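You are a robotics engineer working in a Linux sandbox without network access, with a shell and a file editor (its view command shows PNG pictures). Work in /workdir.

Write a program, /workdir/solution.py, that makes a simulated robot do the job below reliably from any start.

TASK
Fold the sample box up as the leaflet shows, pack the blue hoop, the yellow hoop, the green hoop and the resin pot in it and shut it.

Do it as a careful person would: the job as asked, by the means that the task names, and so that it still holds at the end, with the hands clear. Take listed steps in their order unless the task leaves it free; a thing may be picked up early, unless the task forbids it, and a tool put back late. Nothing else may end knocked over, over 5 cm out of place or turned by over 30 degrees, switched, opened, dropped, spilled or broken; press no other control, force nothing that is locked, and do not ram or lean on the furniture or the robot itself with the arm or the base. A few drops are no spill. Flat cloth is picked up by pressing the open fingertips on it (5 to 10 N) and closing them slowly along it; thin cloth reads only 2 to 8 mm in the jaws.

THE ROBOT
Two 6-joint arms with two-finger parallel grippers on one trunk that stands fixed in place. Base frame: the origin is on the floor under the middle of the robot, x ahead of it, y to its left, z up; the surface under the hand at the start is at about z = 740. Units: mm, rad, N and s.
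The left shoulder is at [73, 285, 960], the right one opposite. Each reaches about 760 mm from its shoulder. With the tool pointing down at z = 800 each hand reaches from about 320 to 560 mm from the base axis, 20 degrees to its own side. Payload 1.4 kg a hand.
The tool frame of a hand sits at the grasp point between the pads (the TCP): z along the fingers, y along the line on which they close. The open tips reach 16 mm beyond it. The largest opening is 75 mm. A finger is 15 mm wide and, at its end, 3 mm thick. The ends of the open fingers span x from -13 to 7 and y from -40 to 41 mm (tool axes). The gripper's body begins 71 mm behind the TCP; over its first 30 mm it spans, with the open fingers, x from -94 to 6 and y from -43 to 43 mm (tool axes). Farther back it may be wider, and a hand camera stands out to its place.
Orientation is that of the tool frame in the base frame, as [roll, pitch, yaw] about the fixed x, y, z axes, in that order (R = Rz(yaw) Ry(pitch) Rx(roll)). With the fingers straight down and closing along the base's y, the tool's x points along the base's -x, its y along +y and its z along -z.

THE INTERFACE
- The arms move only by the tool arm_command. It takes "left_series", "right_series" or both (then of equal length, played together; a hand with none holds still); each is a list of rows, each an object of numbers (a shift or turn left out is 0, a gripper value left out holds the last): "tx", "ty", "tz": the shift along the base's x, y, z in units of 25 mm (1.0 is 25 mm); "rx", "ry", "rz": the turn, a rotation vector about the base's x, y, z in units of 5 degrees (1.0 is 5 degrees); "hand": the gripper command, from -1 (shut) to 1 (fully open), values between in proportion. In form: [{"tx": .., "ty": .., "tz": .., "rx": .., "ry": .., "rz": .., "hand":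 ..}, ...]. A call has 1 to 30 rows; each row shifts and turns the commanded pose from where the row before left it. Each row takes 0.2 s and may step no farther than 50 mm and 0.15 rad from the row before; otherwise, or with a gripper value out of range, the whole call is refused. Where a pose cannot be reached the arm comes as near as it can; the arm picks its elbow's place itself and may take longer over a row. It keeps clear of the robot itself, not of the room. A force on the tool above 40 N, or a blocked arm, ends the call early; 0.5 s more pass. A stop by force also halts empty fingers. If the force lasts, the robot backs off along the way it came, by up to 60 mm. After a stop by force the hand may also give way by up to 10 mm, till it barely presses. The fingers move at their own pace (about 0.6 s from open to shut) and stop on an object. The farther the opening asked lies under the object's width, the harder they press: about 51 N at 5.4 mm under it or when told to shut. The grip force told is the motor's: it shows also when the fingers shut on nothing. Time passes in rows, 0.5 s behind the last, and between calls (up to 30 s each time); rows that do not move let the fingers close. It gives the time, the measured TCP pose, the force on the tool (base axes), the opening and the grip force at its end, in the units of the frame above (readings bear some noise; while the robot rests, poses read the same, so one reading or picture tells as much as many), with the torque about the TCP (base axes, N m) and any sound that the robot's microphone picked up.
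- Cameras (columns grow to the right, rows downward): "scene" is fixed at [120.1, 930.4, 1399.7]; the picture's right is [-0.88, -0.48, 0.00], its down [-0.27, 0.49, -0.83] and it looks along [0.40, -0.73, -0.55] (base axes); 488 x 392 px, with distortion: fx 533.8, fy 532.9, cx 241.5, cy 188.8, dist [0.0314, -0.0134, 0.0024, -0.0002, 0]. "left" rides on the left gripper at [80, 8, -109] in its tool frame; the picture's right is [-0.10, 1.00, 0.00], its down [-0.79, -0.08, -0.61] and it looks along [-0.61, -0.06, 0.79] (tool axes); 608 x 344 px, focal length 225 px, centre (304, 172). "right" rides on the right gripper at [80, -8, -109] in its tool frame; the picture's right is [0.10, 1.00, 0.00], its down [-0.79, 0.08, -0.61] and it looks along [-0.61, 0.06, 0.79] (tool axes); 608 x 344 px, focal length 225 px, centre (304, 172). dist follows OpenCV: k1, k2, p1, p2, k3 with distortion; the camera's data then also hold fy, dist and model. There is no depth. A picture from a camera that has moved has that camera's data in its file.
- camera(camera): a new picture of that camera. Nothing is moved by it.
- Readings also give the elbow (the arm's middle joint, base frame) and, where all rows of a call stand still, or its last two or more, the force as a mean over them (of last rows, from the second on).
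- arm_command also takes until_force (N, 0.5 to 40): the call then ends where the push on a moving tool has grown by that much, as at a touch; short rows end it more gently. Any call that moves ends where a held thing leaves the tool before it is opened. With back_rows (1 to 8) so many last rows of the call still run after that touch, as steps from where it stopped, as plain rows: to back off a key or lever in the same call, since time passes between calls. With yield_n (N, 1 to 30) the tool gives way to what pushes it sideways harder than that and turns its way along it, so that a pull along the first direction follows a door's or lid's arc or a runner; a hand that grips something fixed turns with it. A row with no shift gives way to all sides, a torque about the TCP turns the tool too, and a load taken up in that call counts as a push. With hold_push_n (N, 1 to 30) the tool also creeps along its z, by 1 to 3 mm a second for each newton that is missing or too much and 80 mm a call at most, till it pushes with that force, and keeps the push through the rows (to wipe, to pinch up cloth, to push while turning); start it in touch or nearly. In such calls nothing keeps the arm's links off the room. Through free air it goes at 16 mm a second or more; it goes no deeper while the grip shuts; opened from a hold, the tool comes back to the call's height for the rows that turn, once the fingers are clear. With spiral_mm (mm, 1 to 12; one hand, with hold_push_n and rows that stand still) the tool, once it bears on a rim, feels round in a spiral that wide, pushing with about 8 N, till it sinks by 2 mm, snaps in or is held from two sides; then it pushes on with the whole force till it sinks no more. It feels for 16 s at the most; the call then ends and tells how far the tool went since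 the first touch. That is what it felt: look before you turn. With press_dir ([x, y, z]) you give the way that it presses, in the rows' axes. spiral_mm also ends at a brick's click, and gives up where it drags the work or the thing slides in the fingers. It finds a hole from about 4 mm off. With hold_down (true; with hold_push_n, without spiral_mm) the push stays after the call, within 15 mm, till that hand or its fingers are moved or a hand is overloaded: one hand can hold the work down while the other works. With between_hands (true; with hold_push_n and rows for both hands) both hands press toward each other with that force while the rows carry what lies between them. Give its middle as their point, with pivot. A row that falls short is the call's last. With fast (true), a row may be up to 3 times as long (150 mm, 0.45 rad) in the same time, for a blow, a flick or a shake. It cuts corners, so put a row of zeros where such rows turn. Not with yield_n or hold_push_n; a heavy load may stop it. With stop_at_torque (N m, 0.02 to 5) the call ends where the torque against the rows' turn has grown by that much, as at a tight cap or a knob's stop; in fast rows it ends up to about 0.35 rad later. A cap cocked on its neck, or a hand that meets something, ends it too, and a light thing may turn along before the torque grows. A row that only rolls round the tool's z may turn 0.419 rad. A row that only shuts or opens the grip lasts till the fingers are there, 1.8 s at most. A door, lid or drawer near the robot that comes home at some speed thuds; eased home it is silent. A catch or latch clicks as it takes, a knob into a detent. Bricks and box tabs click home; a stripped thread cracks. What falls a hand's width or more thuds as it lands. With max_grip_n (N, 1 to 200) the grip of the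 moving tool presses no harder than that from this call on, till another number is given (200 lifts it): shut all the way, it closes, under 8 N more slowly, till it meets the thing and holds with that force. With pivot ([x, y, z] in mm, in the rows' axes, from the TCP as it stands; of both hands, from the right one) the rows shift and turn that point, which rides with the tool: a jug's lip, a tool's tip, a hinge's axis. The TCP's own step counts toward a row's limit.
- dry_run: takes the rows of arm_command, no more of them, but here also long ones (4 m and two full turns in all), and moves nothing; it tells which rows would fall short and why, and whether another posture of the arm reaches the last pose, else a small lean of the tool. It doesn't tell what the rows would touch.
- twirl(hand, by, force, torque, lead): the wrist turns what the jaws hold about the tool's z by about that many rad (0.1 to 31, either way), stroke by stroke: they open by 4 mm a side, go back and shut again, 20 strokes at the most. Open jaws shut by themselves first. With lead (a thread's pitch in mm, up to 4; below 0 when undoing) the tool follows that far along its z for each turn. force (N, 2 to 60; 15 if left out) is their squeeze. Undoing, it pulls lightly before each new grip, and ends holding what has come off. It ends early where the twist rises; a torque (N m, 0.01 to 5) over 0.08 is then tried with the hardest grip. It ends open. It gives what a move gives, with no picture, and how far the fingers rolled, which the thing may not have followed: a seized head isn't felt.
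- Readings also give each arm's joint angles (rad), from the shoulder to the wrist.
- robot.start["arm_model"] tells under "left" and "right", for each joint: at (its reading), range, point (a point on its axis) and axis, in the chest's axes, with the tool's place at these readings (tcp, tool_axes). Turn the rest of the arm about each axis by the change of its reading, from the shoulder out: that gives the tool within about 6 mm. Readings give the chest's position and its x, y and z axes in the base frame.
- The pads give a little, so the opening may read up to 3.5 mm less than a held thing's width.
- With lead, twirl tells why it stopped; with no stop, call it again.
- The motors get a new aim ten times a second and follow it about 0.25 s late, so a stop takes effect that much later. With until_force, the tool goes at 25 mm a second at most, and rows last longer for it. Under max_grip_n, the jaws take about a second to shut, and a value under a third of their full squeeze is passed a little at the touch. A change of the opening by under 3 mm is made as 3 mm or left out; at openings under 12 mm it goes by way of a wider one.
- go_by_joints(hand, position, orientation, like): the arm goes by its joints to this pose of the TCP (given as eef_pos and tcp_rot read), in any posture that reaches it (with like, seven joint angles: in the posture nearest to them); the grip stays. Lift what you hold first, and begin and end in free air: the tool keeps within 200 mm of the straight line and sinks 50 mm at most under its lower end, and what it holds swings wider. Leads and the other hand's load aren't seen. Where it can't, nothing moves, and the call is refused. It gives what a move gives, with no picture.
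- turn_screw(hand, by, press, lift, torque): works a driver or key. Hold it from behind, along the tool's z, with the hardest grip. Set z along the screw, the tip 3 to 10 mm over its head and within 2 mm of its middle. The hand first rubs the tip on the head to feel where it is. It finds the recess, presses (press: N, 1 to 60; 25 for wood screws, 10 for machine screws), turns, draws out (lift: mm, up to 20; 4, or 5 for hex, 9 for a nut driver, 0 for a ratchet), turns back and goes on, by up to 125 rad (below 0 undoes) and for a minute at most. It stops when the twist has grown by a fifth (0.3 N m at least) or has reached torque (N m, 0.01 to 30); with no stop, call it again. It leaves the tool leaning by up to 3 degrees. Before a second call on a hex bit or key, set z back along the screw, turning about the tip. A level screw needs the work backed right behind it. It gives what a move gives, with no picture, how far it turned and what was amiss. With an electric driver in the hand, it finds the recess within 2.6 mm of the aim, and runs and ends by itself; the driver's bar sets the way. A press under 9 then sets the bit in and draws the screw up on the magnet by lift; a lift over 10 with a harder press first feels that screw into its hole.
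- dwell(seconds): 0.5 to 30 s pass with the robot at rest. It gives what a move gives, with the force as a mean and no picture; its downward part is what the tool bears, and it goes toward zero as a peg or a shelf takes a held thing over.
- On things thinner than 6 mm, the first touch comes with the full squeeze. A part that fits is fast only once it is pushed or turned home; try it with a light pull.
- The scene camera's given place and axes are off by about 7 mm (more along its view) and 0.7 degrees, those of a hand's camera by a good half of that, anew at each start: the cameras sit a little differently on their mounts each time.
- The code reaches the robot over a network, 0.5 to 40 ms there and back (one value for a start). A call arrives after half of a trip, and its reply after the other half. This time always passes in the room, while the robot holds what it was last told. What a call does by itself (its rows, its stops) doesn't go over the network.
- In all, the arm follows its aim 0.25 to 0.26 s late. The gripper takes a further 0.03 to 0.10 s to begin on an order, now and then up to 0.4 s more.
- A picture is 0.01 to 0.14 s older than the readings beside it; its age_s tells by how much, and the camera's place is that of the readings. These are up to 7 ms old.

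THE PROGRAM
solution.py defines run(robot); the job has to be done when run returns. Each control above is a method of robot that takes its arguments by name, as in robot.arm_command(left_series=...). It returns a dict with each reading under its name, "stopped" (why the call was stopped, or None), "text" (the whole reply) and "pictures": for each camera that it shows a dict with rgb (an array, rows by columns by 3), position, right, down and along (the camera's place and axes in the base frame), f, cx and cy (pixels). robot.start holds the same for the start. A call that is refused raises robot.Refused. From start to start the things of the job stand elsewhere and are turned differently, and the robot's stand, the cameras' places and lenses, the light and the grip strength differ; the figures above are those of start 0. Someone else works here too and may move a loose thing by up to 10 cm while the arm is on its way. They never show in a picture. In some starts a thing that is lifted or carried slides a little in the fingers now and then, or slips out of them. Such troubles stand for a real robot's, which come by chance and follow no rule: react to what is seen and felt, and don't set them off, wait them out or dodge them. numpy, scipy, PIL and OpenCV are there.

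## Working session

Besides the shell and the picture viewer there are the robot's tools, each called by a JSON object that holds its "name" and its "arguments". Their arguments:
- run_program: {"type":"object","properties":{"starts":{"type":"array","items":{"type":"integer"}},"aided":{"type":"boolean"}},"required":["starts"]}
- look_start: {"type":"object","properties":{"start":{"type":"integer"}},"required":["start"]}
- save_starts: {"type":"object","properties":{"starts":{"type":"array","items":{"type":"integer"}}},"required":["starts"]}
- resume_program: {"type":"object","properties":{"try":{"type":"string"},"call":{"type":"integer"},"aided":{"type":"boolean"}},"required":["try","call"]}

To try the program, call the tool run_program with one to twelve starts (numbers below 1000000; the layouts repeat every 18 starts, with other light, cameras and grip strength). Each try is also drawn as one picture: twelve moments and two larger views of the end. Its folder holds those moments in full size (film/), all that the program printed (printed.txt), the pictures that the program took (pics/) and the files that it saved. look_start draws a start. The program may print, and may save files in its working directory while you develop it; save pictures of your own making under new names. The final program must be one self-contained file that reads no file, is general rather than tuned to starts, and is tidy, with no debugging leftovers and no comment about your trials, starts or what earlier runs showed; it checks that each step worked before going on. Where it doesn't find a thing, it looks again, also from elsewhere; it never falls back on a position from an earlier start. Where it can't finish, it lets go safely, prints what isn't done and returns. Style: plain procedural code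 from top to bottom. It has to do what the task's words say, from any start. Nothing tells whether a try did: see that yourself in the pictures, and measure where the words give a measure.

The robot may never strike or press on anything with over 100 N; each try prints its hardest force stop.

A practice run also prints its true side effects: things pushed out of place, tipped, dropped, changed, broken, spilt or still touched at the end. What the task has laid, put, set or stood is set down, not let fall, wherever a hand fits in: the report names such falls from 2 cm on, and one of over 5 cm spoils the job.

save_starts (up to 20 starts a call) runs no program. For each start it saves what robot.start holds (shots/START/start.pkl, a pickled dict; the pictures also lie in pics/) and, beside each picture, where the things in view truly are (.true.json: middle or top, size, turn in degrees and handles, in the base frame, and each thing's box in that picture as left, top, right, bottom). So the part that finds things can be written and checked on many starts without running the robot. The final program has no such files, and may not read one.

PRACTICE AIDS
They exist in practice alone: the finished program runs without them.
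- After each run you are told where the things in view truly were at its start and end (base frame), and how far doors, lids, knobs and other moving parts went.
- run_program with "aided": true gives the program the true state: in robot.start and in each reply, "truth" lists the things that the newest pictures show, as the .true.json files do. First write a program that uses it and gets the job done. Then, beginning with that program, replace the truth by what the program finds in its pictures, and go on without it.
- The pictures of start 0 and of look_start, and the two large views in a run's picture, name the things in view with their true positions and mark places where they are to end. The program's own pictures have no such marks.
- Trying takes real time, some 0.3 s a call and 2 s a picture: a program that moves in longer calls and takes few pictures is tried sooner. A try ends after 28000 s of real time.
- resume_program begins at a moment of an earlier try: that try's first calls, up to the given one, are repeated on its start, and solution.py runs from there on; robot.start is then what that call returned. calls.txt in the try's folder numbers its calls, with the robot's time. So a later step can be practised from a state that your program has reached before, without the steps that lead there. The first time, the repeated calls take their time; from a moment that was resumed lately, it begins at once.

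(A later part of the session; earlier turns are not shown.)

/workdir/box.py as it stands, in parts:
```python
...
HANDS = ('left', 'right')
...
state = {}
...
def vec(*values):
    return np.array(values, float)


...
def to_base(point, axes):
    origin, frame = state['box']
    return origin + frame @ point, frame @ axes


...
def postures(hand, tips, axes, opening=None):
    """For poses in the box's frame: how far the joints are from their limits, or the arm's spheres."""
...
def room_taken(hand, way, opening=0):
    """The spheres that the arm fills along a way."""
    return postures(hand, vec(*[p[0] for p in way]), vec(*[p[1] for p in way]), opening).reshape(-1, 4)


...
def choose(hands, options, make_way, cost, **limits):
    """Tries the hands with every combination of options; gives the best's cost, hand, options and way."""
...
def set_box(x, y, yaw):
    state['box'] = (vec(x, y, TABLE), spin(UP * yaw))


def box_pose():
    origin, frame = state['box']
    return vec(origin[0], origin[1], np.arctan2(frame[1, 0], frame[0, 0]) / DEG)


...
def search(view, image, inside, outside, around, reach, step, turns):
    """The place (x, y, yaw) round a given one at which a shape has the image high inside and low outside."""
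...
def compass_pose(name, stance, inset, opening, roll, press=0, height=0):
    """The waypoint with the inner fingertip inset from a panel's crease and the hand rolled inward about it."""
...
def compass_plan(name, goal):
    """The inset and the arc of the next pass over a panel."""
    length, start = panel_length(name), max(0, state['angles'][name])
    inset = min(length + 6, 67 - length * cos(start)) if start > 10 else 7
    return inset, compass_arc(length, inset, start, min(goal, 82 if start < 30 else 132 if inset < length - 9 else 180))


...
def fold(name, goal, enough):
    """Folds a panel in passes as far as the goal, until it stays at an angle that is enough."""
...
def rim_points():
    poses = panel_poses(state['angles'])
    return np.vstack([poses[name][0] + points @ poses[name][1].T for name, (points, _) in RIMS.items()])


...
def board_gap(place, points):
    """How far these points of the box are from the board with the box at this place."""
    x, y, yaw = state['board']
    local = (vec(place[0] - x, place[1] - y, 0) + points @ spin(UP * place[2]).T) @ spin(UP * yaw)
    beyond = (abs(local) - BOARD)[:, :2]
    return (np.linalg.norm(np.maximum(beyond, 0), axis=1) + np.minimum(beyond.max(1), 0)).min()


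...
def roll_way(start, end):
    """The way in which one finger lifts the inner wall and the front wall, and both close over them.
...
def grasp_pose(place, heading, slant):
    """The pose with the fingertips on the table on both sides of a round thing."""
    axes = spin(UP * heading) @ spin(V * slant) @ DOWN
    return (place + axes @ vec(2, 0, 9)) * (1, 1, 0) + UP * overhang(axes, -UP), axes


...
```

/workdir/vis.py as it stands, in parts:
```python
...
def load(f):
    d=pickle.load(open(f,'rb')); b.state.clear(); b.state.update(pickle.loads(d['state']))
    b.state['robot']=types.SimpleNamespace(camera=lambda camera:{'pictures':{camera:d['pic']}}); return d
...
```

```bash
cd /workdir; grep -E "^(3[4-9]|7[5-8]) " runs/097_start12/log.txt | cut -c1-420; echo; grep -E "^(42[0-9]|43[0-5]) |^CHOOSE" runs/097_start8/log.txt | tail -20 | cut -c1-150,250-520; echo; grep -E "^(73[6-9]|74[0-7]) |CHOOSE plan_pack" runs/097_start2/log.txt | cut -c1-130,230-480 | head -24
```

```text
35 64s travel:358<find_blank:814 R 7 [ -1.3 -44.8  63. ] e [-2.8  0.1 -1.5] F [ 1.  1. -1.] o75.0 g0 |   
37 66s travel:358<find_blank:814 R 13 [-48.8  24.2  61.1] e [-78.5  -4.7  31. ] F [-0. -0. -2.] o75.0 g0 |   right hand out of reach, approached as far as the arm can: row 5 (row 5: the arm would meet the robot's body; short by 18.0 mm and 0.035 rad) 
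38 67s travel:358<find_blank:814 R 8 [-48.8  24.2  61.1] e [-78.4  -6.1  30.2] F [0. 1. 0.] o75.0 g0 |   right hand out of reach, approached as far as the arm can: row 1 (row 1: the arm would meet the robot's body; short by 49.0 mm and 0.122 rad) 
39 67s travel:358<find_blank:814 R 7 [-48.8  24.2  61.1] e [-78.4  -6.   30.3] F [-0.  1. -0.] o75.0 g0 |   right hand out of reach, approached as far as the arm can: row 1 (row 1: the arm would meet the robot's body; short by 48.0 mm and 0.14 rad) 
76 136s travel:358<find_blank:814 R 13 [-48.4  24.8  61.2] e [-79.3  -4.   32.6] F [ 1. -0. -0.] o75.0 g0 |   right hand out of reach, approached as far as the arm can: row 5 (row 5: the arm would meet the robot's body; short by 18.0 mm and 0.035 rad) 
77 137s travel:358<find_blank:814 R 8 [-48.4  24.8  61.2] e [-79.1  -5.3  31.8] F [ 0. -0. -1.] o75.0 g0 |   right hand out of reach, approached as far as the arm can: row 1 (row 1: the arm would meet the robot's body; short by 49.0 mm and 0.122 rad) 
78 138s travel:358<find_blank:814 R 7 [-48.4  24.8  61.2] e [-79.   -5.3  31.9] F [0. 1. 0.] o75.0 g0 |   right hand out of reach, approached as far as the arm can: row 1 (row 1: the arm would meet the robot's body; short by 49.0 mm and 0.14 rad) 

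CHOOSE plan_twist:1266<fold_ear:1310 19 right (np.float64(-37.04168135986059), -1, 0, 45)
CHOOSE carry:1122<slide_box:1141 0 left (1, 0, 1, 0)
CHOOSE plan_fold:1043<fold:1054 32 left (-1, -5, 0)
420 785s compass_pass:1029<fold:1059 L 10 [-124.9    4.    10.2] e [-11.6  -3.5  -0.6] F [-0. -3. 14.] o49.9 g0 | iw=24 lbe=89 lfe=87 ls=84 rbe=89 rfe
421 787s compass_pass:1032<fold:1059 L 8 [-119.5   -0.4   59.9] e [ 1.2 -3.7 -0.3] F [ 0.  0. -1.] o56.9 g0 | iw=24 lbe=89 lfe=87 ls=84 rbe=89 rfe=88 
CHOOSE plan_fold:1043<fold:1054 1077 right (1, 15, 0)
422 788s rise:364<park:376 L 3 [-119.5   -0.4  110. ] e [ 0.7 -0.2 -0.1] F [ 0. -0.  0.] o56.9 g0 | iw=24 lbe=89 lfe=87 ls=84 rbe=89 rfe=88 rs=68 wt=2
423 792s travel:358<park:377 L 17 [-206.9  105.6  190. ] e [-2.5 -0.   0. ] F [ 1.  0. -0.] o56.9 g0 | iw=24 lbe=89 lfe=87 ls=84 rbe=89 rfe=88 rs=68 w
424 797s travel:358<hover:370 R 20 [-84.3   3.9 150. ] e [-1.   7.1  3.7] F [-1. -0.  1.] o74.9 g0 | iw=24 lbe=89 lfe=87 ls=84 rbe=89 rfe=88 rs=68 wt=
425 LOOK r observe:909<fold:1057 True 141 0.99 [479.8 165.3 -14.5] err [-3.2 -0.8  0.4] wt=20/2 iw=0/24
426 799s travel:358<compass_pass:1010 R 5 [-140.8  -10.4   55.2] e [ 5.3 -0.4 10.5] F [-1. -1.  0.] o74.9 g0 | iw=24 lbe=89 lfe=87 ls=84 rbe=89 rfe=88 meet the other arm; short by 12.0 mm and 0.035 rad) 
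427 800s touch:382<compass_pass:1011 R 4 [-138.4    3.9   10.1] e [ 2.5  0.3 -1.9] F [ 1.  1. 10.] o74.9 g0 | iw=24 lbe=89 lfe=87 ls=84 rbe=89 rfe=88 
428 802s touch:383<compass_pass:1011 R 5 [-138.4    3.9   -3.9] e [ 1.9  1.7 13. ] F [1. 2. 2.] o74.9 g0 | iw=24 lbe=89 lfe=87 ls=84 rbe=89 rfe=88 rs=
429 803s let_go:390<compass_pass:1014 R 7 [-136.5    5.6   75. ] e [  0.3   0.9 -64. ] F [-1. -1. -0.] o74.9 g0 | iw=24 lbe=89 lfe=87 ls=84 rbe=89 rfeuld meet the other arm; short by 5.0 mm and 0.017 rad) 
430 803s let_go:390<compass_pass:1014 R 5 [-136.5    5.6   75. ] e [  0.3   1.  -63.9] F [ 0. -1.  1.] o74.9 g0 | iw=24 lbe=89 lfe=87 ls=84 rbe=89 rfeuld meet the other arm; short by 17.0 mm and 0.017 rad) 
431 804s let_go:390<compass_pass:1014 R 4 [-136.5    5.6   75. ] e [  0.3   1.  -63.8] F [ 0. -1. -0.] o74.9 g0 | iw=24 lbe=89 lfe=87 ls=84 rbe=89 rfeuld meet the other arm; short by 29.0 mm and 0.017 rad) 
432 805s grip:220<draw_back:400 R 1 [-136.2    6.6   11.2] e [0.1 0.1 0.1] F [ 0. -1. -1.] o74.9 g0 | iw=24 lbe=89 lfe=87 ls=84 rbe=89 rfe=88 rs=68 wt
433 806s draw_back:401<withdraw:411 R 7 [-139.5   -7.1   83.6] e [  3.3  13.9 -72.2] F [ 0. -1. -0.] o74.9 g0 | iw=24 lbe=89 lfe=87 ls=84 rbe=89 rfe=8d meet the other arm; short by 13.0 mm and 0.017 rad) 
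434 806s draw_back:401<withdraw:411 R 6 [-139.5   -7.1   83.6] e [  3.3  14.  -72.2] F [-0. -1.  0.] o74.9 g0 | iw=24 lbe=89 lfe=87 ls=84 rbe=89 rfe=8d meet the other arm; short by 22.0 mm and 0.017 rad) 
435 807s draw_back:401<withdraw:411 R 5 [-139.5   -7.1   83.6] e [  3.3  14.  -72.1] F [-0.  0. -2.] o74.9 g0 | iw=24 lbe=89 lfe=87 ls=84 rbe=89 rfe=8d meet the other arm; short by 33.0 mm and 0.017 rad) 

CHOOSE plan_packing:1525<pack:1570 8 right (320, 300, 10)
CHOOSE plan_packing:1525<pack:1570 0 right (200, 60, 0)
736 SPOT search_thing:1497<pack:1567 0.38 blue [-5.2 47.3] e[-2.   5.8] green [-118.5  139.4] e[-4.6  2.3] resin [-119.9   58.7] e
CHOOSE plan_packing:1525<pack:1570 20 right (40, 0, -30)
737 1313s travel:358<hover:370 R 9 [-116.4  141.1   66. ] e [-1.2 -1.6  0.4] F [-0. -0.  0.] o74.9 g0 | fw=90 iw=100 lbe=89 lfe=90
738 SPOT pick_up:1537<pack:1571 0.03 green [-119.2  144.1] e[-9.3  1.6]
739 1314s pick_up:1540<pack:1571 R 2 [-117.   145.9   38. ] e [ 0.6  2.6 -0.2] F [ 0. -0. -0.] o53.8 g0 | fw=90 iw=100 lbe=89 lfe=
740 1316s pick_up:1541<pack:1571 R 11 [-117.   145.9   -4. ] e [ 2.5 -0.4 26.7] F [0. 0. 1.] o53.8 g0 | fw=90 iw=100 lbe=89 lfe=90ed as far as the arm can: row 5 (row 5: the arm would meet the robot's body; short by 3.0 mm and 0.0 rad) 
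741 1317s pick_up:1541<pack:1571 R 6 [-117.   145.9   -4. ] e [ 2.6 -0.5 26.7] F [ 0. -0.  1.] o53.8 g0 | fw=90 iw=100 lbe=89 lfe=ched as far as the arm can: row 1 (row 1: the arm would meet the robot's body; short by 10.0 mm and 0.035 rad) 
742 1317s pick_up:1541<pack:1571 R 5 [-117.   145.9   -4. ] e [ 2.6 -0.5 26.6] F [-1. -0.  1.] o53.8 g0 | fw=90 iw=100 lbe=89 lfe=ched as far as the arm can: row 1 (row 1: the arm would meet the robot's body; short by 14.0 mm and 0.035 rad) 
743 1318s pick_up:1541<pack:1571 R 4 [-117.   145.9   -4. ] e [ 2.5 -0.4 26.6] F [0. 1. 1.] o53.8 g0 | fw=90 iw=100 lbe=89 lfe=90 d as far as the arm can: row 1 (row 1: the arm would meet the robot's body; short by 17.0 mm and 0.035 rad) 
744 1319s pick_up:1541<pack:1571 R 3 [-117.   145.9   -4. ] e [ 2.5 -0.4 26.6] F [-1. -0.  0.] o53.8 g0 | fw=90 iw=100 lbe=89 lfe=ched as far as the arm can: row 1 (row 1: the arm would meet the robot's body; short by 21.0 mm and 0.035 rad) 
745 1320s pick_up:1541<pack:1571 R 2 [-117.   145.9   -4. ] e [ 2.5 -0.4 26.5] F [0. 1. 1.] o53.8 g0 | fw=90 iw=100 lbe=89 lfe=90 d as far as the arm can: row 1 (row 1: the arm would meet the robot's body; short by 25.0 mm and 0.035 rad) 
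746 1320s pick_up:1541<pack:1571 R 1 [-117.   145.9   -4. ] e [ 2.5 -0.4 26.5] F [0. 0. 1.] o53.8 g0 | fw=90 iw=100 lbe=89 lfe=90 d as far as the arm can: row 1 (row 1: the arm would meet the robot's body; short by 28.0 mm and 0.035 rad) 
747 1321s pick_up:1543<pack:1571 R 1 [-114.5  145.5   25.5] e [ 1.   0.1 -0.6] F [-0.  0. -0.] o53.8 g0 | fw=90 iw=100 lbe=89 lfe=
CHOOSE plan_packing:1525<pack:1570 20 right (40, 0, -30)
CHOOSE plan_packing:1525<pack:1570 20 right (40, 0, -30)
CHOOSE plan_packing:1525<pack:1570 20 right (40, 0, -30)
CHOOSE plan_packing:1525<pack:1570 20 right (40, 0, -30)
CHOOSE plan_packing:1525<pack:1570 20 right (40, 0, -30)
CHOOSE plan_packing:1525<pack:1570 20 right (60, 0, -30)
CHOOSE plan_packing:1525<pack:1570 20 right (40, 0, -30)
CHOOSE plan_packing:1525<pack:1570 20 right (40, 0, -30)
```

```bash
cd /workdir; grep -E "^(54[6-9]|55[0-8]) " runs/097_start23/log.txt | cut -c1-140,240-480; grep -E "^(429|43[01]) " runs/097_start0/log.txt | cut -c1-140,240-480; for s in 2 8 12; do grep frame runs/097_start$s/log.txt; done; ls runs/097_start12 | head -30; sed -n 36,40p runs/097_start12/calls.txt | cut -c1-600
```

```text
546 965s touch:382<compass_pass:1011 L 4 [191.1  69.2  13.7] e [-0.2 -2.3 -0.9] F [ 0. -0.  1.] o67.8 g0 | fw=89 iw=88 lbe=89 lfe=90 lw=75 l
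547 967s touch:383<compass_pass:1011 L 5 [191.1  69.2  -0.3] e [-0.  -2.3  4.1] F [0. 1. 5.] o67.8 g0 | fw=89 iw=88 lbe=89 lfe=90 lw=75 ls=9
548 968s compass_pass:1015<fold:1059 L 4 [191.1  69.2   3.8] e [ 0.6  0.7 -2.8] F [ 0.  2. 20.] o67.5 g0 | fw=89 iw=88 lbe=89 lfe=90 lw=75 l
549 971s compass_pass:1025<fold:1059 L 8 [191.1  63.1  14.7] e [ 0.5  0.5 -3.2] F [ 0. -2. 22.] o61.5 g0 | fw=89 iw=88 lbe=89 lfe=90 lw=89 l
550 973s compass_pass:1025<fold:1059 L 7 [191.1  55.7  16.3] e [ -7.4 -48.   -1.6] F [ 1.  4. -1.] o55.0 g1 | fw=89 iw=88 lbe=89 lfe=90 lw=1ol passed its limit at 59 N (the readings
551 974s grip:220<draw_back:400 L 1 [183.7   7.6  14.7] e [ -4.3 -27.8   1.9] F [-0. -1.  2.] o67.0 g0 | fw=89 iw=88 lbe=89 lfe=90 lw=75 ls=
552 976s draw_back:401<withdraw:411 L 6 [194.9  -7.1  82.5] e [ -6.3 -67.9 -10.7] F [ 1.  2. -3.] o67.0 g0 | fw=89 iw=88 lbe=89 lfe=90 lw=75
553 977s make_up:306<draw_back:401 | fw=89 iw=88 lbe=89 lfe=90 lw=75 ls=90 rbe=86 rfe=90 rs=90 wt=91 tab(-61.5,0.0) 
554 978s rise:364<park:376 L 2 [194.9  -7.1 110. ] e [ -3.1 -35.7 -29.3] F [-1. -2. -1.] o67.0 g0 | fw=89 iw=88 lbe=89 lfe=90 lw=75 ls=90 rbw 1 (row 1: joint 4 at its end (1 is at the shoulder); short by 23.0 mm and 0.087 rad) 
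555 978s rise:364<park:376 L 1 [194.9  -7.1 110. ] e [ -2.1 -17.1 -23.8] F [-0. -2. -2.] o67.0 g0 | fw=89 iw=88 lbe=89 lfe=90 lw=75 ls=90 rbw 1 (row 1: joint 4 at its end (1 is at the shoulder); short by 35.0 mm and 0.087 rad) 
556 979s rise:364<park:376 L 1 [194.9  -7.1 110. ] e [ -1.4 -11.5 -19.6] F [-1. -2. -1.] o67.0 g0 | fw=89 iw=88 lbe=89 lfe=90 lw=75 ls=90 rbw 1 (row 1: joint 4 at its end (1 is at the shoulder); short by 26.0 mm and 0.07 rad) 
557 982s travel:358<park:377 L 14 [320.1 166.5 190. ] e [ 0.4 30.2 13.1] F [ 0. -1.  1.] o67.0 g0 | fw=89 iw=88 lbe=89 lfe=90 lw=75 ls=90 rb
558 984s make_up:306<travel:358 | fw=89 iw=88 lbe=89 lfe=90 lw=75 ls=90 rbe=86 rfe=90 rs=90 wt=91 tab(-61.6,0.0) 
429 770s bear_down:1391<seat_tabs:1401 L 1 [-65.  -57.    4.8] e [-8.6 -0.2  8.9] F [-6.  7. 30.] o8.6 g30 r [ 1. -0.  4.] | fw=90 iw=107 lb
430 772s grip:220<seat_tabs:1402 L 1 [-65.  -57.    4.8] e [-8.   0.3 11.4] F [-1. -1.  0.] o12.6 g0 r [ 1. -0.  4.] | fw=90 iw=105 lbe=89 lhe arm can: row 1 (row 1: the arm can't take that pose from this posture; short by 0.0 mm and 0.052 rad) 
431 773s bear_down:1391<seat_tabs:1403 L 1 [-65.  -57.    0.8] e [-9.7  1.7  6.4] F [-6.  1. 31.] o12.0 g0 r [ 0. -1.  4.] | fw=90 iw=88 lbe
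frame [-6.6  2.2  0. ] [ 0.4  0.4  0.5  1.2  1.9  0.6 -1.2  1.1  0.8 -0.2 -0.2  0.2 -0.6 -1.9 -4.2] [-0.8  0.4  1.3  0.7 -1.3 -0.4  1.2 -1.1 -0.5 -0.2 -0.4 -0.  -0.3 -1.7  4.3]
frame [5.5 8.1 1.1] [-1.1  0.4  0.5 -0.6  0.6  2.3  1.7  2.1  3.8 -0.   0.2 -0.1  2.5 -1.2 -2.8] [ 0.5  0.3  0.8 -3.7  0.   3.8 -1.7 -2.1 -0.6 -0.2 -0.3 -0.4  0.4  1.   0.5]
calls.txt
film
film.png
log.txt
pics
printed.txt
solution.py
36 64.0 s camera
37 65.9 s arm_command
38 66.6 s arm_command
39 67.4 s arm_command
40 71.3 s arm_command
```

```bash
cd /workdir; cat > t_m.py <<'P'
import pickle,numpy as np,box as b
from box import *
np.set_printoptions(precision=0,suppress=True,linewidth=200)
d=pickle.load(open('runs/097_start2/spot738.pkl','rb')); state.update(pickle.loads(d['state']))
t,a=grasp_pose(state['things']['green hoop'],40,-30); t=vec(-114.5,145.5,22.7)
S=room_taken('right',[(t,a)],54); x,y,z,r=S.T
g=np.hypot(np.maximum(0,x-170),np.maximum(0,z-852))-r
print(to_base(t,a)[0],to_base(t,a)[1]*100)
for i in np.argsort(g)[:6]: print(i,len(S),S[i],round(g[i]))
print(S[-15:])
d=pickle.load(open('runs/097_start8/look425.pkl','rb')); state.update(pickle.loads(d['state'])); print(box_pose())
for h in HANDS:
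  for st in ((-1,-5,0),(-1,10,0),(1,15,0)):
    w=[compass_pose('wall top', st, *pose) for pose in ((7, 65, -2.5), (20, 55, 38), (45, 25, 38), (70, 55, 25, 0, 40), (7, 65, 0, 0, 72), (70, 75, 5, 0, 145))]
    print(h,st,100*postures(h,vec(*[p[0] for p in w]),vec(*[p[1] for p in w])))
P
python t_m.py; grep -E "LOOK|CHOOSE" runs/097_start8/log.txt | tail -22 | cut -c1-150; grep -E "^3[0-9][0-9] |^4[01][0-9] " runs/097_start8/log.txt | awk '{for(i=1;i<=NF;i++) if($i ~ /^rs=/) {if($i!=l) print $1,$3,$i; l=$i}}' | head -20; grep -h "robot's body" runs/09[5-7]*/log.txt | cut -c1-90 | awk '{print $3}' | sort | uniq -c
```

```text
[221. -66. 763.] [[ 57. -76. -33.]
 [-66. -65.  38.]
 [-50.   0. -87.]]
34 79 [182. -74. 857.   8.] 5
25 79 [185. -75. 839.   7.] 8
33 79 [190. -83. 850.   8.] 12
17 79 [188. -77. 821.   5.] 13
43 79 [188. -84. 868.  10.] 14
44 79 [178. -72. 877.  10.] 16
[[  75. -287.  959.   38.]
 [  87. -274. 1009.   38.]
 [  99. -262. 1059.   38.]
 [ 111. -250. 1109.   38.]
 [ 122. -237. 1159.   38.]
 [ 134. -225. 1209.   38.]
 [ 154. -204. 1178.   38.]
 [ 174. -184. 1147.   38.]
 [ 193. -163. 1116.   38.]
 [ 213. -143. 1085.   38.]
 [ 233. -122. 1054.   38.]
 [ 252. -101. 1023.   48.]
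 [ 254.  -99.  987.   42.]
 [ 283.  -69.  953.   34.]
 [ 308.  -43.  956.   34.]]
[471. 172. -16.]
left (-1, -5, 0) [ 70.   6. -11.  13.  70.  34.]
left (-1, 10, 0) [ 57.   5. -11.  13.  56.  34.]
left (1, 15, 0) [ 48.   3. -13.  11.  48.  31.]
right (-1, -5, 0) [-79. -50. -43. -52. -78. -65.]
right (-1, 10, 0) [-82. -38. -39. -46. -80. -66.]
right (1, 15, 0) [-11. -11. -11. -11. -11. -11.]
CHOOSE plan_sweep:1277<fold_ear:1308 7 left (-1, 10)
CHOOSE plan_twist:1266<fold_ear:1310 1 left (np.float64(-37.090042245997594), -1, 0, 90)
258 LOOK l observe:909<survey:921 True 156 0.99 [400.6 150.1  -8.4] err [-2.7 -0.6 -0.5] lfe=90/88
CHOOSE plan_sweep:1277<fold_ear:1308 10 right (1, 30)
CHOOSE plan_twist:1266<fold_ear:1310 28 right (np.float64(-26.427416093549333), 1, 30, 90)
283 LOOK r observe:909<survey:921 True 175 1.00 [402.6 152.1  -6.7] err [-1.7 -0.5  0.2] rbe=88/90
CHOOSE plan_sweep:1277<fold_ear:1308 12 right (1, 0)
CHOOSE plan_twist:1266<fold_ear:1310 19 right (np.float64(-37.04168135986059), -1, 0, 45)
306 LOOK r observe:909<survey:921 True 170 1.00 [402.1 152.7  -6.9] err [-1.2  0.   0. ] rfe=81/82
CHOOSE carry:1122<slide_box:1141 0 left (1, 0, 1, 0)
315 LOOK l observe:909<survey:921 True 243 0.99 [440.1 178.3 -20.5] err [ 1.2  1.9 -0.6]
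CHOOSE plan_fold:1043<fold:1054 32 left (-1, -5, 0)
317 LOOK l observe:909<fold:1057 True 154 0.99 [439.2 178.2 -19.8] err [0.4 1.8 0.1]
330 LOOK l observe:909<fold:1057 True 153 1.00 [444.8 182.5 -16.6] err [0.1 3.  0.3] wt=-0/0
344 LOOK l observe:909<fold:1057 True 159 0.99 [447.2 182.1 -16.5] err [ 0.4  3.6 -0.6] wt=0/0
358 LOOK l observe:909<fold:1057 True 172 1.00 [447.8 182.4 -16.5] err [ 0.   3.9 -0.5] wt=2/1
371 LOOK l observe:909<fold:1057 True 173 1.00 [454.1 178.6 -16.1] err [-0.7  3.  -0.2] wt=17/0 iw=0/6
384 LOOK l observe:909<fold:1057 True 150 1.00 [455.6 178.3 -15.9] err [-0.3  3.7  0. ] wt=21/1 iw=0/8
397 LOOK l observe:909<fold:1057 True 165 0.99 [459.2 176.2 -15.8] err [-0.7  3.5  0.1] wt=23/2 iw=0/17
410 LOOK l observe:909<fold:1057 True 174 1.00 [470.6 172.4 -15.7] err [-0.4  2.4  0.2] wt=21/2 iw=0/18
CHOOSE plan_fold:1043<fold:1054 1077 right (1, 15, 0)
425 LOOK r observe:909<fold:1057 True 141 0.99 [479.8 165.3 -14.5] err [-3.2 -0.8  0.4] wt=20/2 iw=0/24
300 sweep_ear:1301<fold_ear:1317 rs=85
326 compass_pass:1025<fold:1059 rs=77
327 compass_pass:1029<fold:1059 rs=76
340 compass_pass:1025<fold:1059 rs=68
341 compass_pass:1029<fold:1059 rs=67
352 compass_pass:1025<fold:1059 rs=68
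353 compass_pass:1025<fold:1059 rs=70
354 compass_pass:1025<fold:1059 rs=65
355 compass_pass:1029<fold:1059 rs=66
356 compass_pass:1032<fold:1059 rs=67
367 compass_pass:1025<fold:1059 rs=68
379 compass_pass:1025<fold:1059 rs=70
380 compass_pass:1025<fold:1059 rs=65
381 compass_pass:1029<fold:1059 rs=66
382 compass_pass:1032<fold:1059 rs=67
392 compass_pass:1025<fold:1059 rs=71
393 compass_pass:1025<fold:1059 rs=66
405 compass_pass:1025<fold:1059 rs=70
418 compass_pass:1025<fold:1059 rs=71
419 compass_pass:1025<fold:1059 rs=69
     52 pick_up:1541<pack:1571
      1 travel:339<find_blank:792
      9 travel:358<find_blank:814
```

View /workdir/runs/097_start12/film.png

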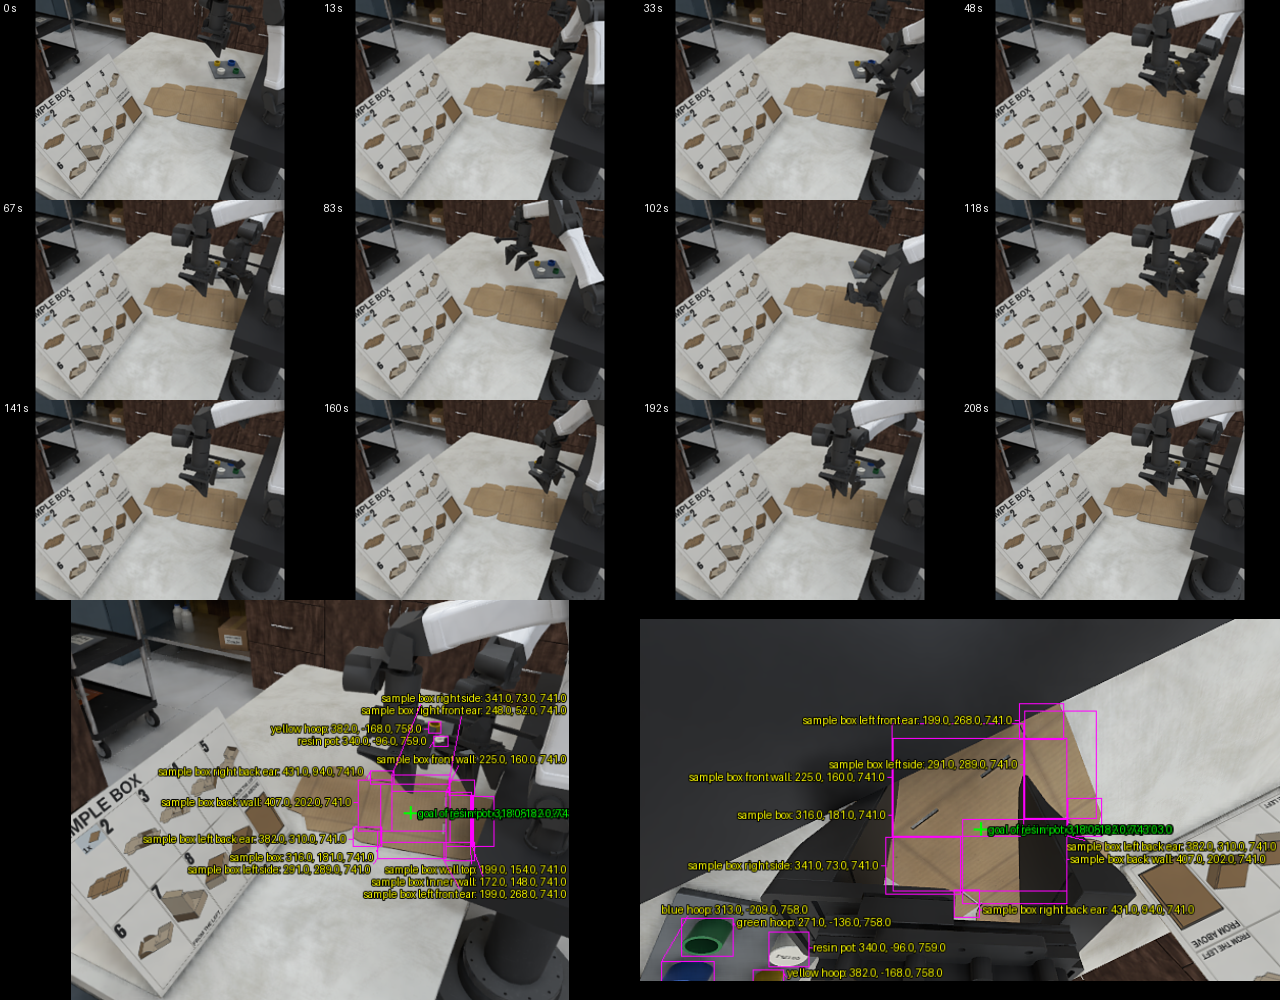

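```bash
cd /workdir; for d in runs/096_start* runs/097_start*; do python - $d <<'P'
import sys,re
L=open(sys.argv[1]+'/log.txt').read().split('\n')
try: i=[k for k,l in enumerate(L) if l.startswith('SAVED fold_ears')][0]
except IndexError: sys.exit()
out=[]
for l in L[i:]:
    if 'hold_box' in l and 'roll' in l or l.startswith('SAVED roll'): break
    if l.startswith('CHOOSE') and 'fold' in l: out.append(l.split(None,2)[2])
    m=re.search(r'LOOK.*<fold.*?(\[.*?\]).*?(wt=\S+)?( iw=\S+)?$',l)
    if m: out.append((m[1] if len(out)<2 else '')+(m[2] or '')+(m[3] or ''))
    if len(out)>6: break
print(sys.argv[1][5:],' ; '.join(out), re.findall(r' rs=\d+',l))
P
done; grep -E "^(31[89]|32[0-9]) " runs/097_start8/log.txt | cut -c1-200; ls runs/097_start8/film
```

```text
096_start0 4 right (1, 25, 0) ; [442.6  71.9 -19.8] ;  ;  ;  ;  []
096_start1 6 right (1, 30, 0) ; [441.8 105.3 -19.4] ; wt=9/10 ; wt=12/9 iw=0/5 ; wt=18/11 iw=0/8 ;  ;  []
096_start10 4 right (1, 25, 0) ; [442.1  71.2 -19.6] ; wt=4/4 ; wt=9/9 ; wt=13/11 iw=0/4 ; wt=26/20 iw=0/7 []
096_start11 4 right (1, 25, 0) ; [440.   72.4 -20.1] ; wt=6/7 ; wt=12/8 iw=0/4 ; wt=19/14 iw=0/6 ; wt=23/14 iw=0/11 []
096_start13 6 right (1, 30, 0) ; [444.6 114.3 -19.8] ; wt=14/13 ; wt=19/10 iw=0/10 ; wt=22/10 iw=0/15 []
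096_start14 4 right (1, 25, 0) ; [443.1  69.7 -19.4] ; wt=10/10 ; wt=16/15 ; wt=19/14 iw=0/7 ; wt=24/18 iw=0/7 []
096_start3 8 right (1, 35, 0) ; [445.5 154.3 -19.6] ;  ;  ;  ;  ;  []
096_start4 4 right (1, 25, 0) ; [443.9  70.1 -19. ] ; wt=13/12 ; wt=22/19 ; wt=23/21 []
096_start7 4 right (1, 25, 0) ; [444.6  79.2 -19.6] ; wt=6/7 ; wt=12/11 ; wt=15/13 ; wt=22/19 ; wt=28/22 iw=0/7 []
096_start9 6 right (1, 30, 0) ; [438.5 128.4 -20.2] ; wt=14/10 iw=0/5 ; wt=19/11 iw=0/10 ; wt=20/10 iw=0/15 ; wt=25/10 iw=0/20 []
097_start0 4 right (1, 25, 0) ; [440.4  71.6 -20. ] ; wt=12/12 ; wt=20/21 ; wt=20/20 ; wt=28/28 [' rs=90']
097_start11 4 right (1, 25, 0) ; [441.9  71.1 -19.9] ; wt=3/4 ; wt=8/8 ; wt=13/10 iw=0/6 ; wt=25/18 iw=0/8 [' rs=89']
097_start13 6 right (1, 30, 0) ; [443.  111.7 -20. ] ; wt=12/11 ; wt=17/12 iw=0/7 ; wt=22/16 iw=0/7 ; wt=26/17 iw=0/12 [' rs=89']
097_start15 4 right (1, 25, 0) ; [444.8  73.7 -19.4] ; wt=9/10 ; wt=13/10 iw=0/4 ; wt=19/12 iw=0/9 ; wt=24/12 iw=0/14 [' rs=89']
097_start17 4 right (1, 25, 0) ; [442.1  71.  -20.2] ; wt=8/9 ; wt=12/10 iw=0/6 ; wt=25/18 iw=0/10 [' rs=89']
097_start2 4 right (1, 25, 0) ; [444.1  72.6 -20. ] ; wt=6/7 ; wt=13/10 iw=0/5 ; wt=17/12 iw=0/6 ; wt=25/17 iw=0/8 [' rs=89']
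097_start23 4 right (1, 25, 0) ; [441.8  71.8 -19.9] ; wt=7/8 ; wt=10/11 ; wt=17/18 ; wt=21/20 ; wt=27/26 []
097_start24 6 right (1, 30, 0) ; [441.1  98.4 -19.9] ;  ; wt=21/17 iw=0/5 ; wt=28/23 iw=0/6 [' rs=89']
097_start3 8 right (1, 35, 0) ; [444.1 157.8 -20. ] ;  ;  ;  ;  [' rs=89']
097_start7 6 right (1, 30, 0) ; [445.2  80.1 -19.9] ; wt=9/10 ; wt=14/11 iw=0/5 ; wt=20/15 iw=0/6 ; wt=20/13 iw=0/10 ; 6 right (1, 30, 0) []
097_start8 32 left (-1, -5, 0) ; [439.2 178.2 -19.8] ; wt=-0/0 ; wt=0/0 ; wt=2/1 ; wt=17/0 iw=0/6 ; wt=21/1 iw=0/8 []
318 631s travel:358<compass_pass:1010 L 6 [-147.6   -0.8   56.3] e [-3.5  1.7  1.9] F [ 1. -0. -0.] o70.6 g0 | lbe=90 lfe=87 ls=84 rbe=90 rfe=82 rs=85  
319 632s touch:382<compass_pass:1011 L 4 [-145.2    4.     9.6] e [ 1.6  1.4 -1.1] F [-0. -1.  1.] o70.6 g0 | lbe=90 lfe=87 ls=84 rbe=90 rfe=82 rs=85  
320 634s touch:383<compass_pass:1011 L 5 [-145.2    4.    -4.4] e [2.9 1.5 7.5] F [-1. -1.  1.] o70.6 g0 | lbe=90 lfe=87 ls=84 rbe=90 rfe=82 rs=85  
321 635s compass_pass:1015<fold:1059 L 4 [-145.2    4.     3. ] e [ 1.6  0.  -2.2] F [-2. -1. 16.] o70.6 g0 | lbe=90 lfe=87 ls=84 rbe=90 rfe=82 rs=85  
322 636s compass_pass:1017<fold:1059 L 1 [-141.7    4.     3.2] e [-0.1  0.1 -1.2] F [-1. -0.  9.] o62.8 g5 | lbe=90 lfe=87 ls=84 rbe=90 rfe=82 rs=85 wt=1  
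323 637s grip:220<compass_pass:1018 L 1 [-141.7    4.     3.2] e [-0.8  0.1 -1.1] F [-3.  0. 11.] o60.8 g7 | lbe=90 lfe=87 ls=84 rbe=90 rfe=82 rs=85 wt=1  
324 639s compass_pass:1025<fold:1059 L 7 [-140.2    4.     6.9] e [-2.8  0.1 -1.6] F [-2. -1. 18.] o58.9 g11 | iw=4 lbe=90 lfe=87 ls=84 rbe=90 rfe=82 rs=85 wt=4  
325 641s compass_pass:1025<fold:1059 L 5 [-136.9    4.    15.7] e [-2.7 -0.2 -2.4] F [-1.  0. 17.] o54.6 g5 | iw=14 lbe=90 lfe=87 ls=84 rbe=90 rfe=82 rs=85 wt=15  
326 642s compass_pass:1025<fold:1059 L 5 [-130.8    4.    22.1] e [-2.7 -7.7 -3.6] F [-4.  1. 18.] o49.5 g0 | lbe=90 lfe=87 ls=84 rbe=89 rfe=110 rs=77  
327 645s compass_pass:1029<fold:1059 L 8 [-134.3    4.    13. ] e [-5.2 -9.6 -0.7] F [ 0. -3. 14.] o50.3 g0 | lbe=89 lfe=87 ls=84 rbe=89 rfe=88 rs=76  
328 647s compass_pass:1032<fold:1059 L 8 [-123.1   -0.4   61.7] e [ 1.2 -0.1 -1.4] F [-0. -0. -1.] o59.3 g0 | lbe=89 lfe=87 ls=84 rbe=89 rfe=88 rs=76  
329 648s travel:358<hover:370 L 3 [-84.3   4.  150. ] e [ 0.9 -1.  -2.1] F [ 1. -1. -1.] o74.9 g0 | lbe=89 lfe=87 ls=84 rbe=89 rfe=88 rs=76  
00_0s.png
01_42s.png
02_69s.png
03_104s.png
04_149s.png
05_208s.png
06_260s.png
07_363s.png
08_498s.png
09_648s.png
10_720s.png
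11_830s.png
```

```bash
cd /workdir; cat > t_n.py <<'P'
import pickle,numpy as np,box as b,itertools
from box import *
np.set_printoptions(precision=0,suppress=True,linewidth=200)
d=pickle.load(open('runs/097_start8/look317.pkl','rb')); state.update(pickle.loads(d['state'])); print(box_pose(),state['board'])
pts=rim_points()
for x,yaw in itertools.product((400,418,440),(-20,-10,0)):
    y=[y for y in range(70,300,5) if board_gap(vec(x,y,yaw),pts)>=18][0]
    set_box(x,y,yaw); out=[]
    for st in itertools.product((1,-1),(-5,5,15,25),(0,)):
        w=[compass_pose('wall top', st, *pose) for pose in ((7, 65, -2.5), (20, 55, 38), (45, 25, 38), (70, 55, 25, 0, 40), (7, 65, 0, 0, 72), (70, 75, 5, 0, 145))]
        w2=[compass_pose('wall top', st, *pose) for pose in ((7, 65, -2.5), (7, 50, 20), (7, 40, 35), (20, 40, 30))]
        out.append('%d/%d:%.0f,%.0f'%(*st[:2],*[100*postures('left',vec(*[p[0] for p in q]),vec(*[p[1] for p in q])).min() for q in (w,w2)]))
    r=choose(['left'], [(1, -1)], lambda end: roll_way(30, end), lambda end: 0, opening=50)
    print(x,y,yaw,*out,'roll',round(r[0]),r[2])
for s in (0,10,20,28): 
    state['angles'].update({'wall top':s}); i,a=compass_plan('wall top',75); print(s,i,a[0],a[-1])
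P
python t_n.py
```

```text
[440. 178. -20.] [ 539. -137.  108.]
400 170 -20 1/-5:20,39 1/5:18,38 1/15:16,36 1/25:13,32 -1/-5:19,38 -1/5:18,38 -1/15:17,37 -1/25:15,33 roll 176 (-1,)
400 145 -10 1/-5:23,35 1/5:17,24 1/15:9,9 1/25:-7,-7 -1/-5:12,33 -1/5:17,38 -1/15:21,42 -1/25:25,43 roll 206 (1,)
400 110 0 1/-5:-9,-9 1/5:-17,-17 1/15:-29,-29 1/25:-40,-40 -1/-5:6,28 -1/5:16,39 -1/15:28,50 -1/25:39,50 roll 191 (1,)
418 175 -20 1/-5:14,34 1/5:13,34 1/15:11,32 1/25:9,30 -1/-5:14,35 -1/5:13,34 -1/15:11,32 -1/25:9,29 roll 104 (-1,)
418 140 -10 1/-5:16,36 1/5:10,26 1/15:3,12 1/25:-5,-3 -1/-5:5,27 -1/5:9,32 -1/15:14,36 -1/25:18,40 roll 144 (1,)
418 110 0 1/-5:-5,-5 1/5:-13,-13 1/15:-24,-24 1/25:-36,-36 -1/-5:-2,22 -1/5:9,33 -1/15:21,44 -1/25:32,55 roll 144 (1,)
440 175 -20 1/-5:5,28 1/5:4,27 1/15:3,26 1/25:2,24 -1/-5:6,29 -1/5:4,27 -1/15:2,25 -1/25:-1,22 roll 2 (-1,)
440 135 -10 1/-5:7,30 1/5:0,24 1/15:-7,14 1/25:-16,0 -1/-5:-6,20 -1/5:-1,24 -1/15:4,29 -1/25:8,33 roll 43 (1,)
440 105 0 1/-5:-2,-2 1/5:-9,-9 1/15:-20,-20 1/25:-32,-32 -1/-5:-17,13 -1/5:-4,24 -1/15:10,36 -1/25:22,48 roll 59 (1,)
0 7 [ 0. -3. 61.] [45. 38. 59.]
10 7 [10. -3. 60.] [55. 38. 57.]
20 15.974690691325165 [20. -3. 67.] [72. 37. 57.]
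28 19.05594570776025 [28. -3. 67.] [75. 31. 55.]
```

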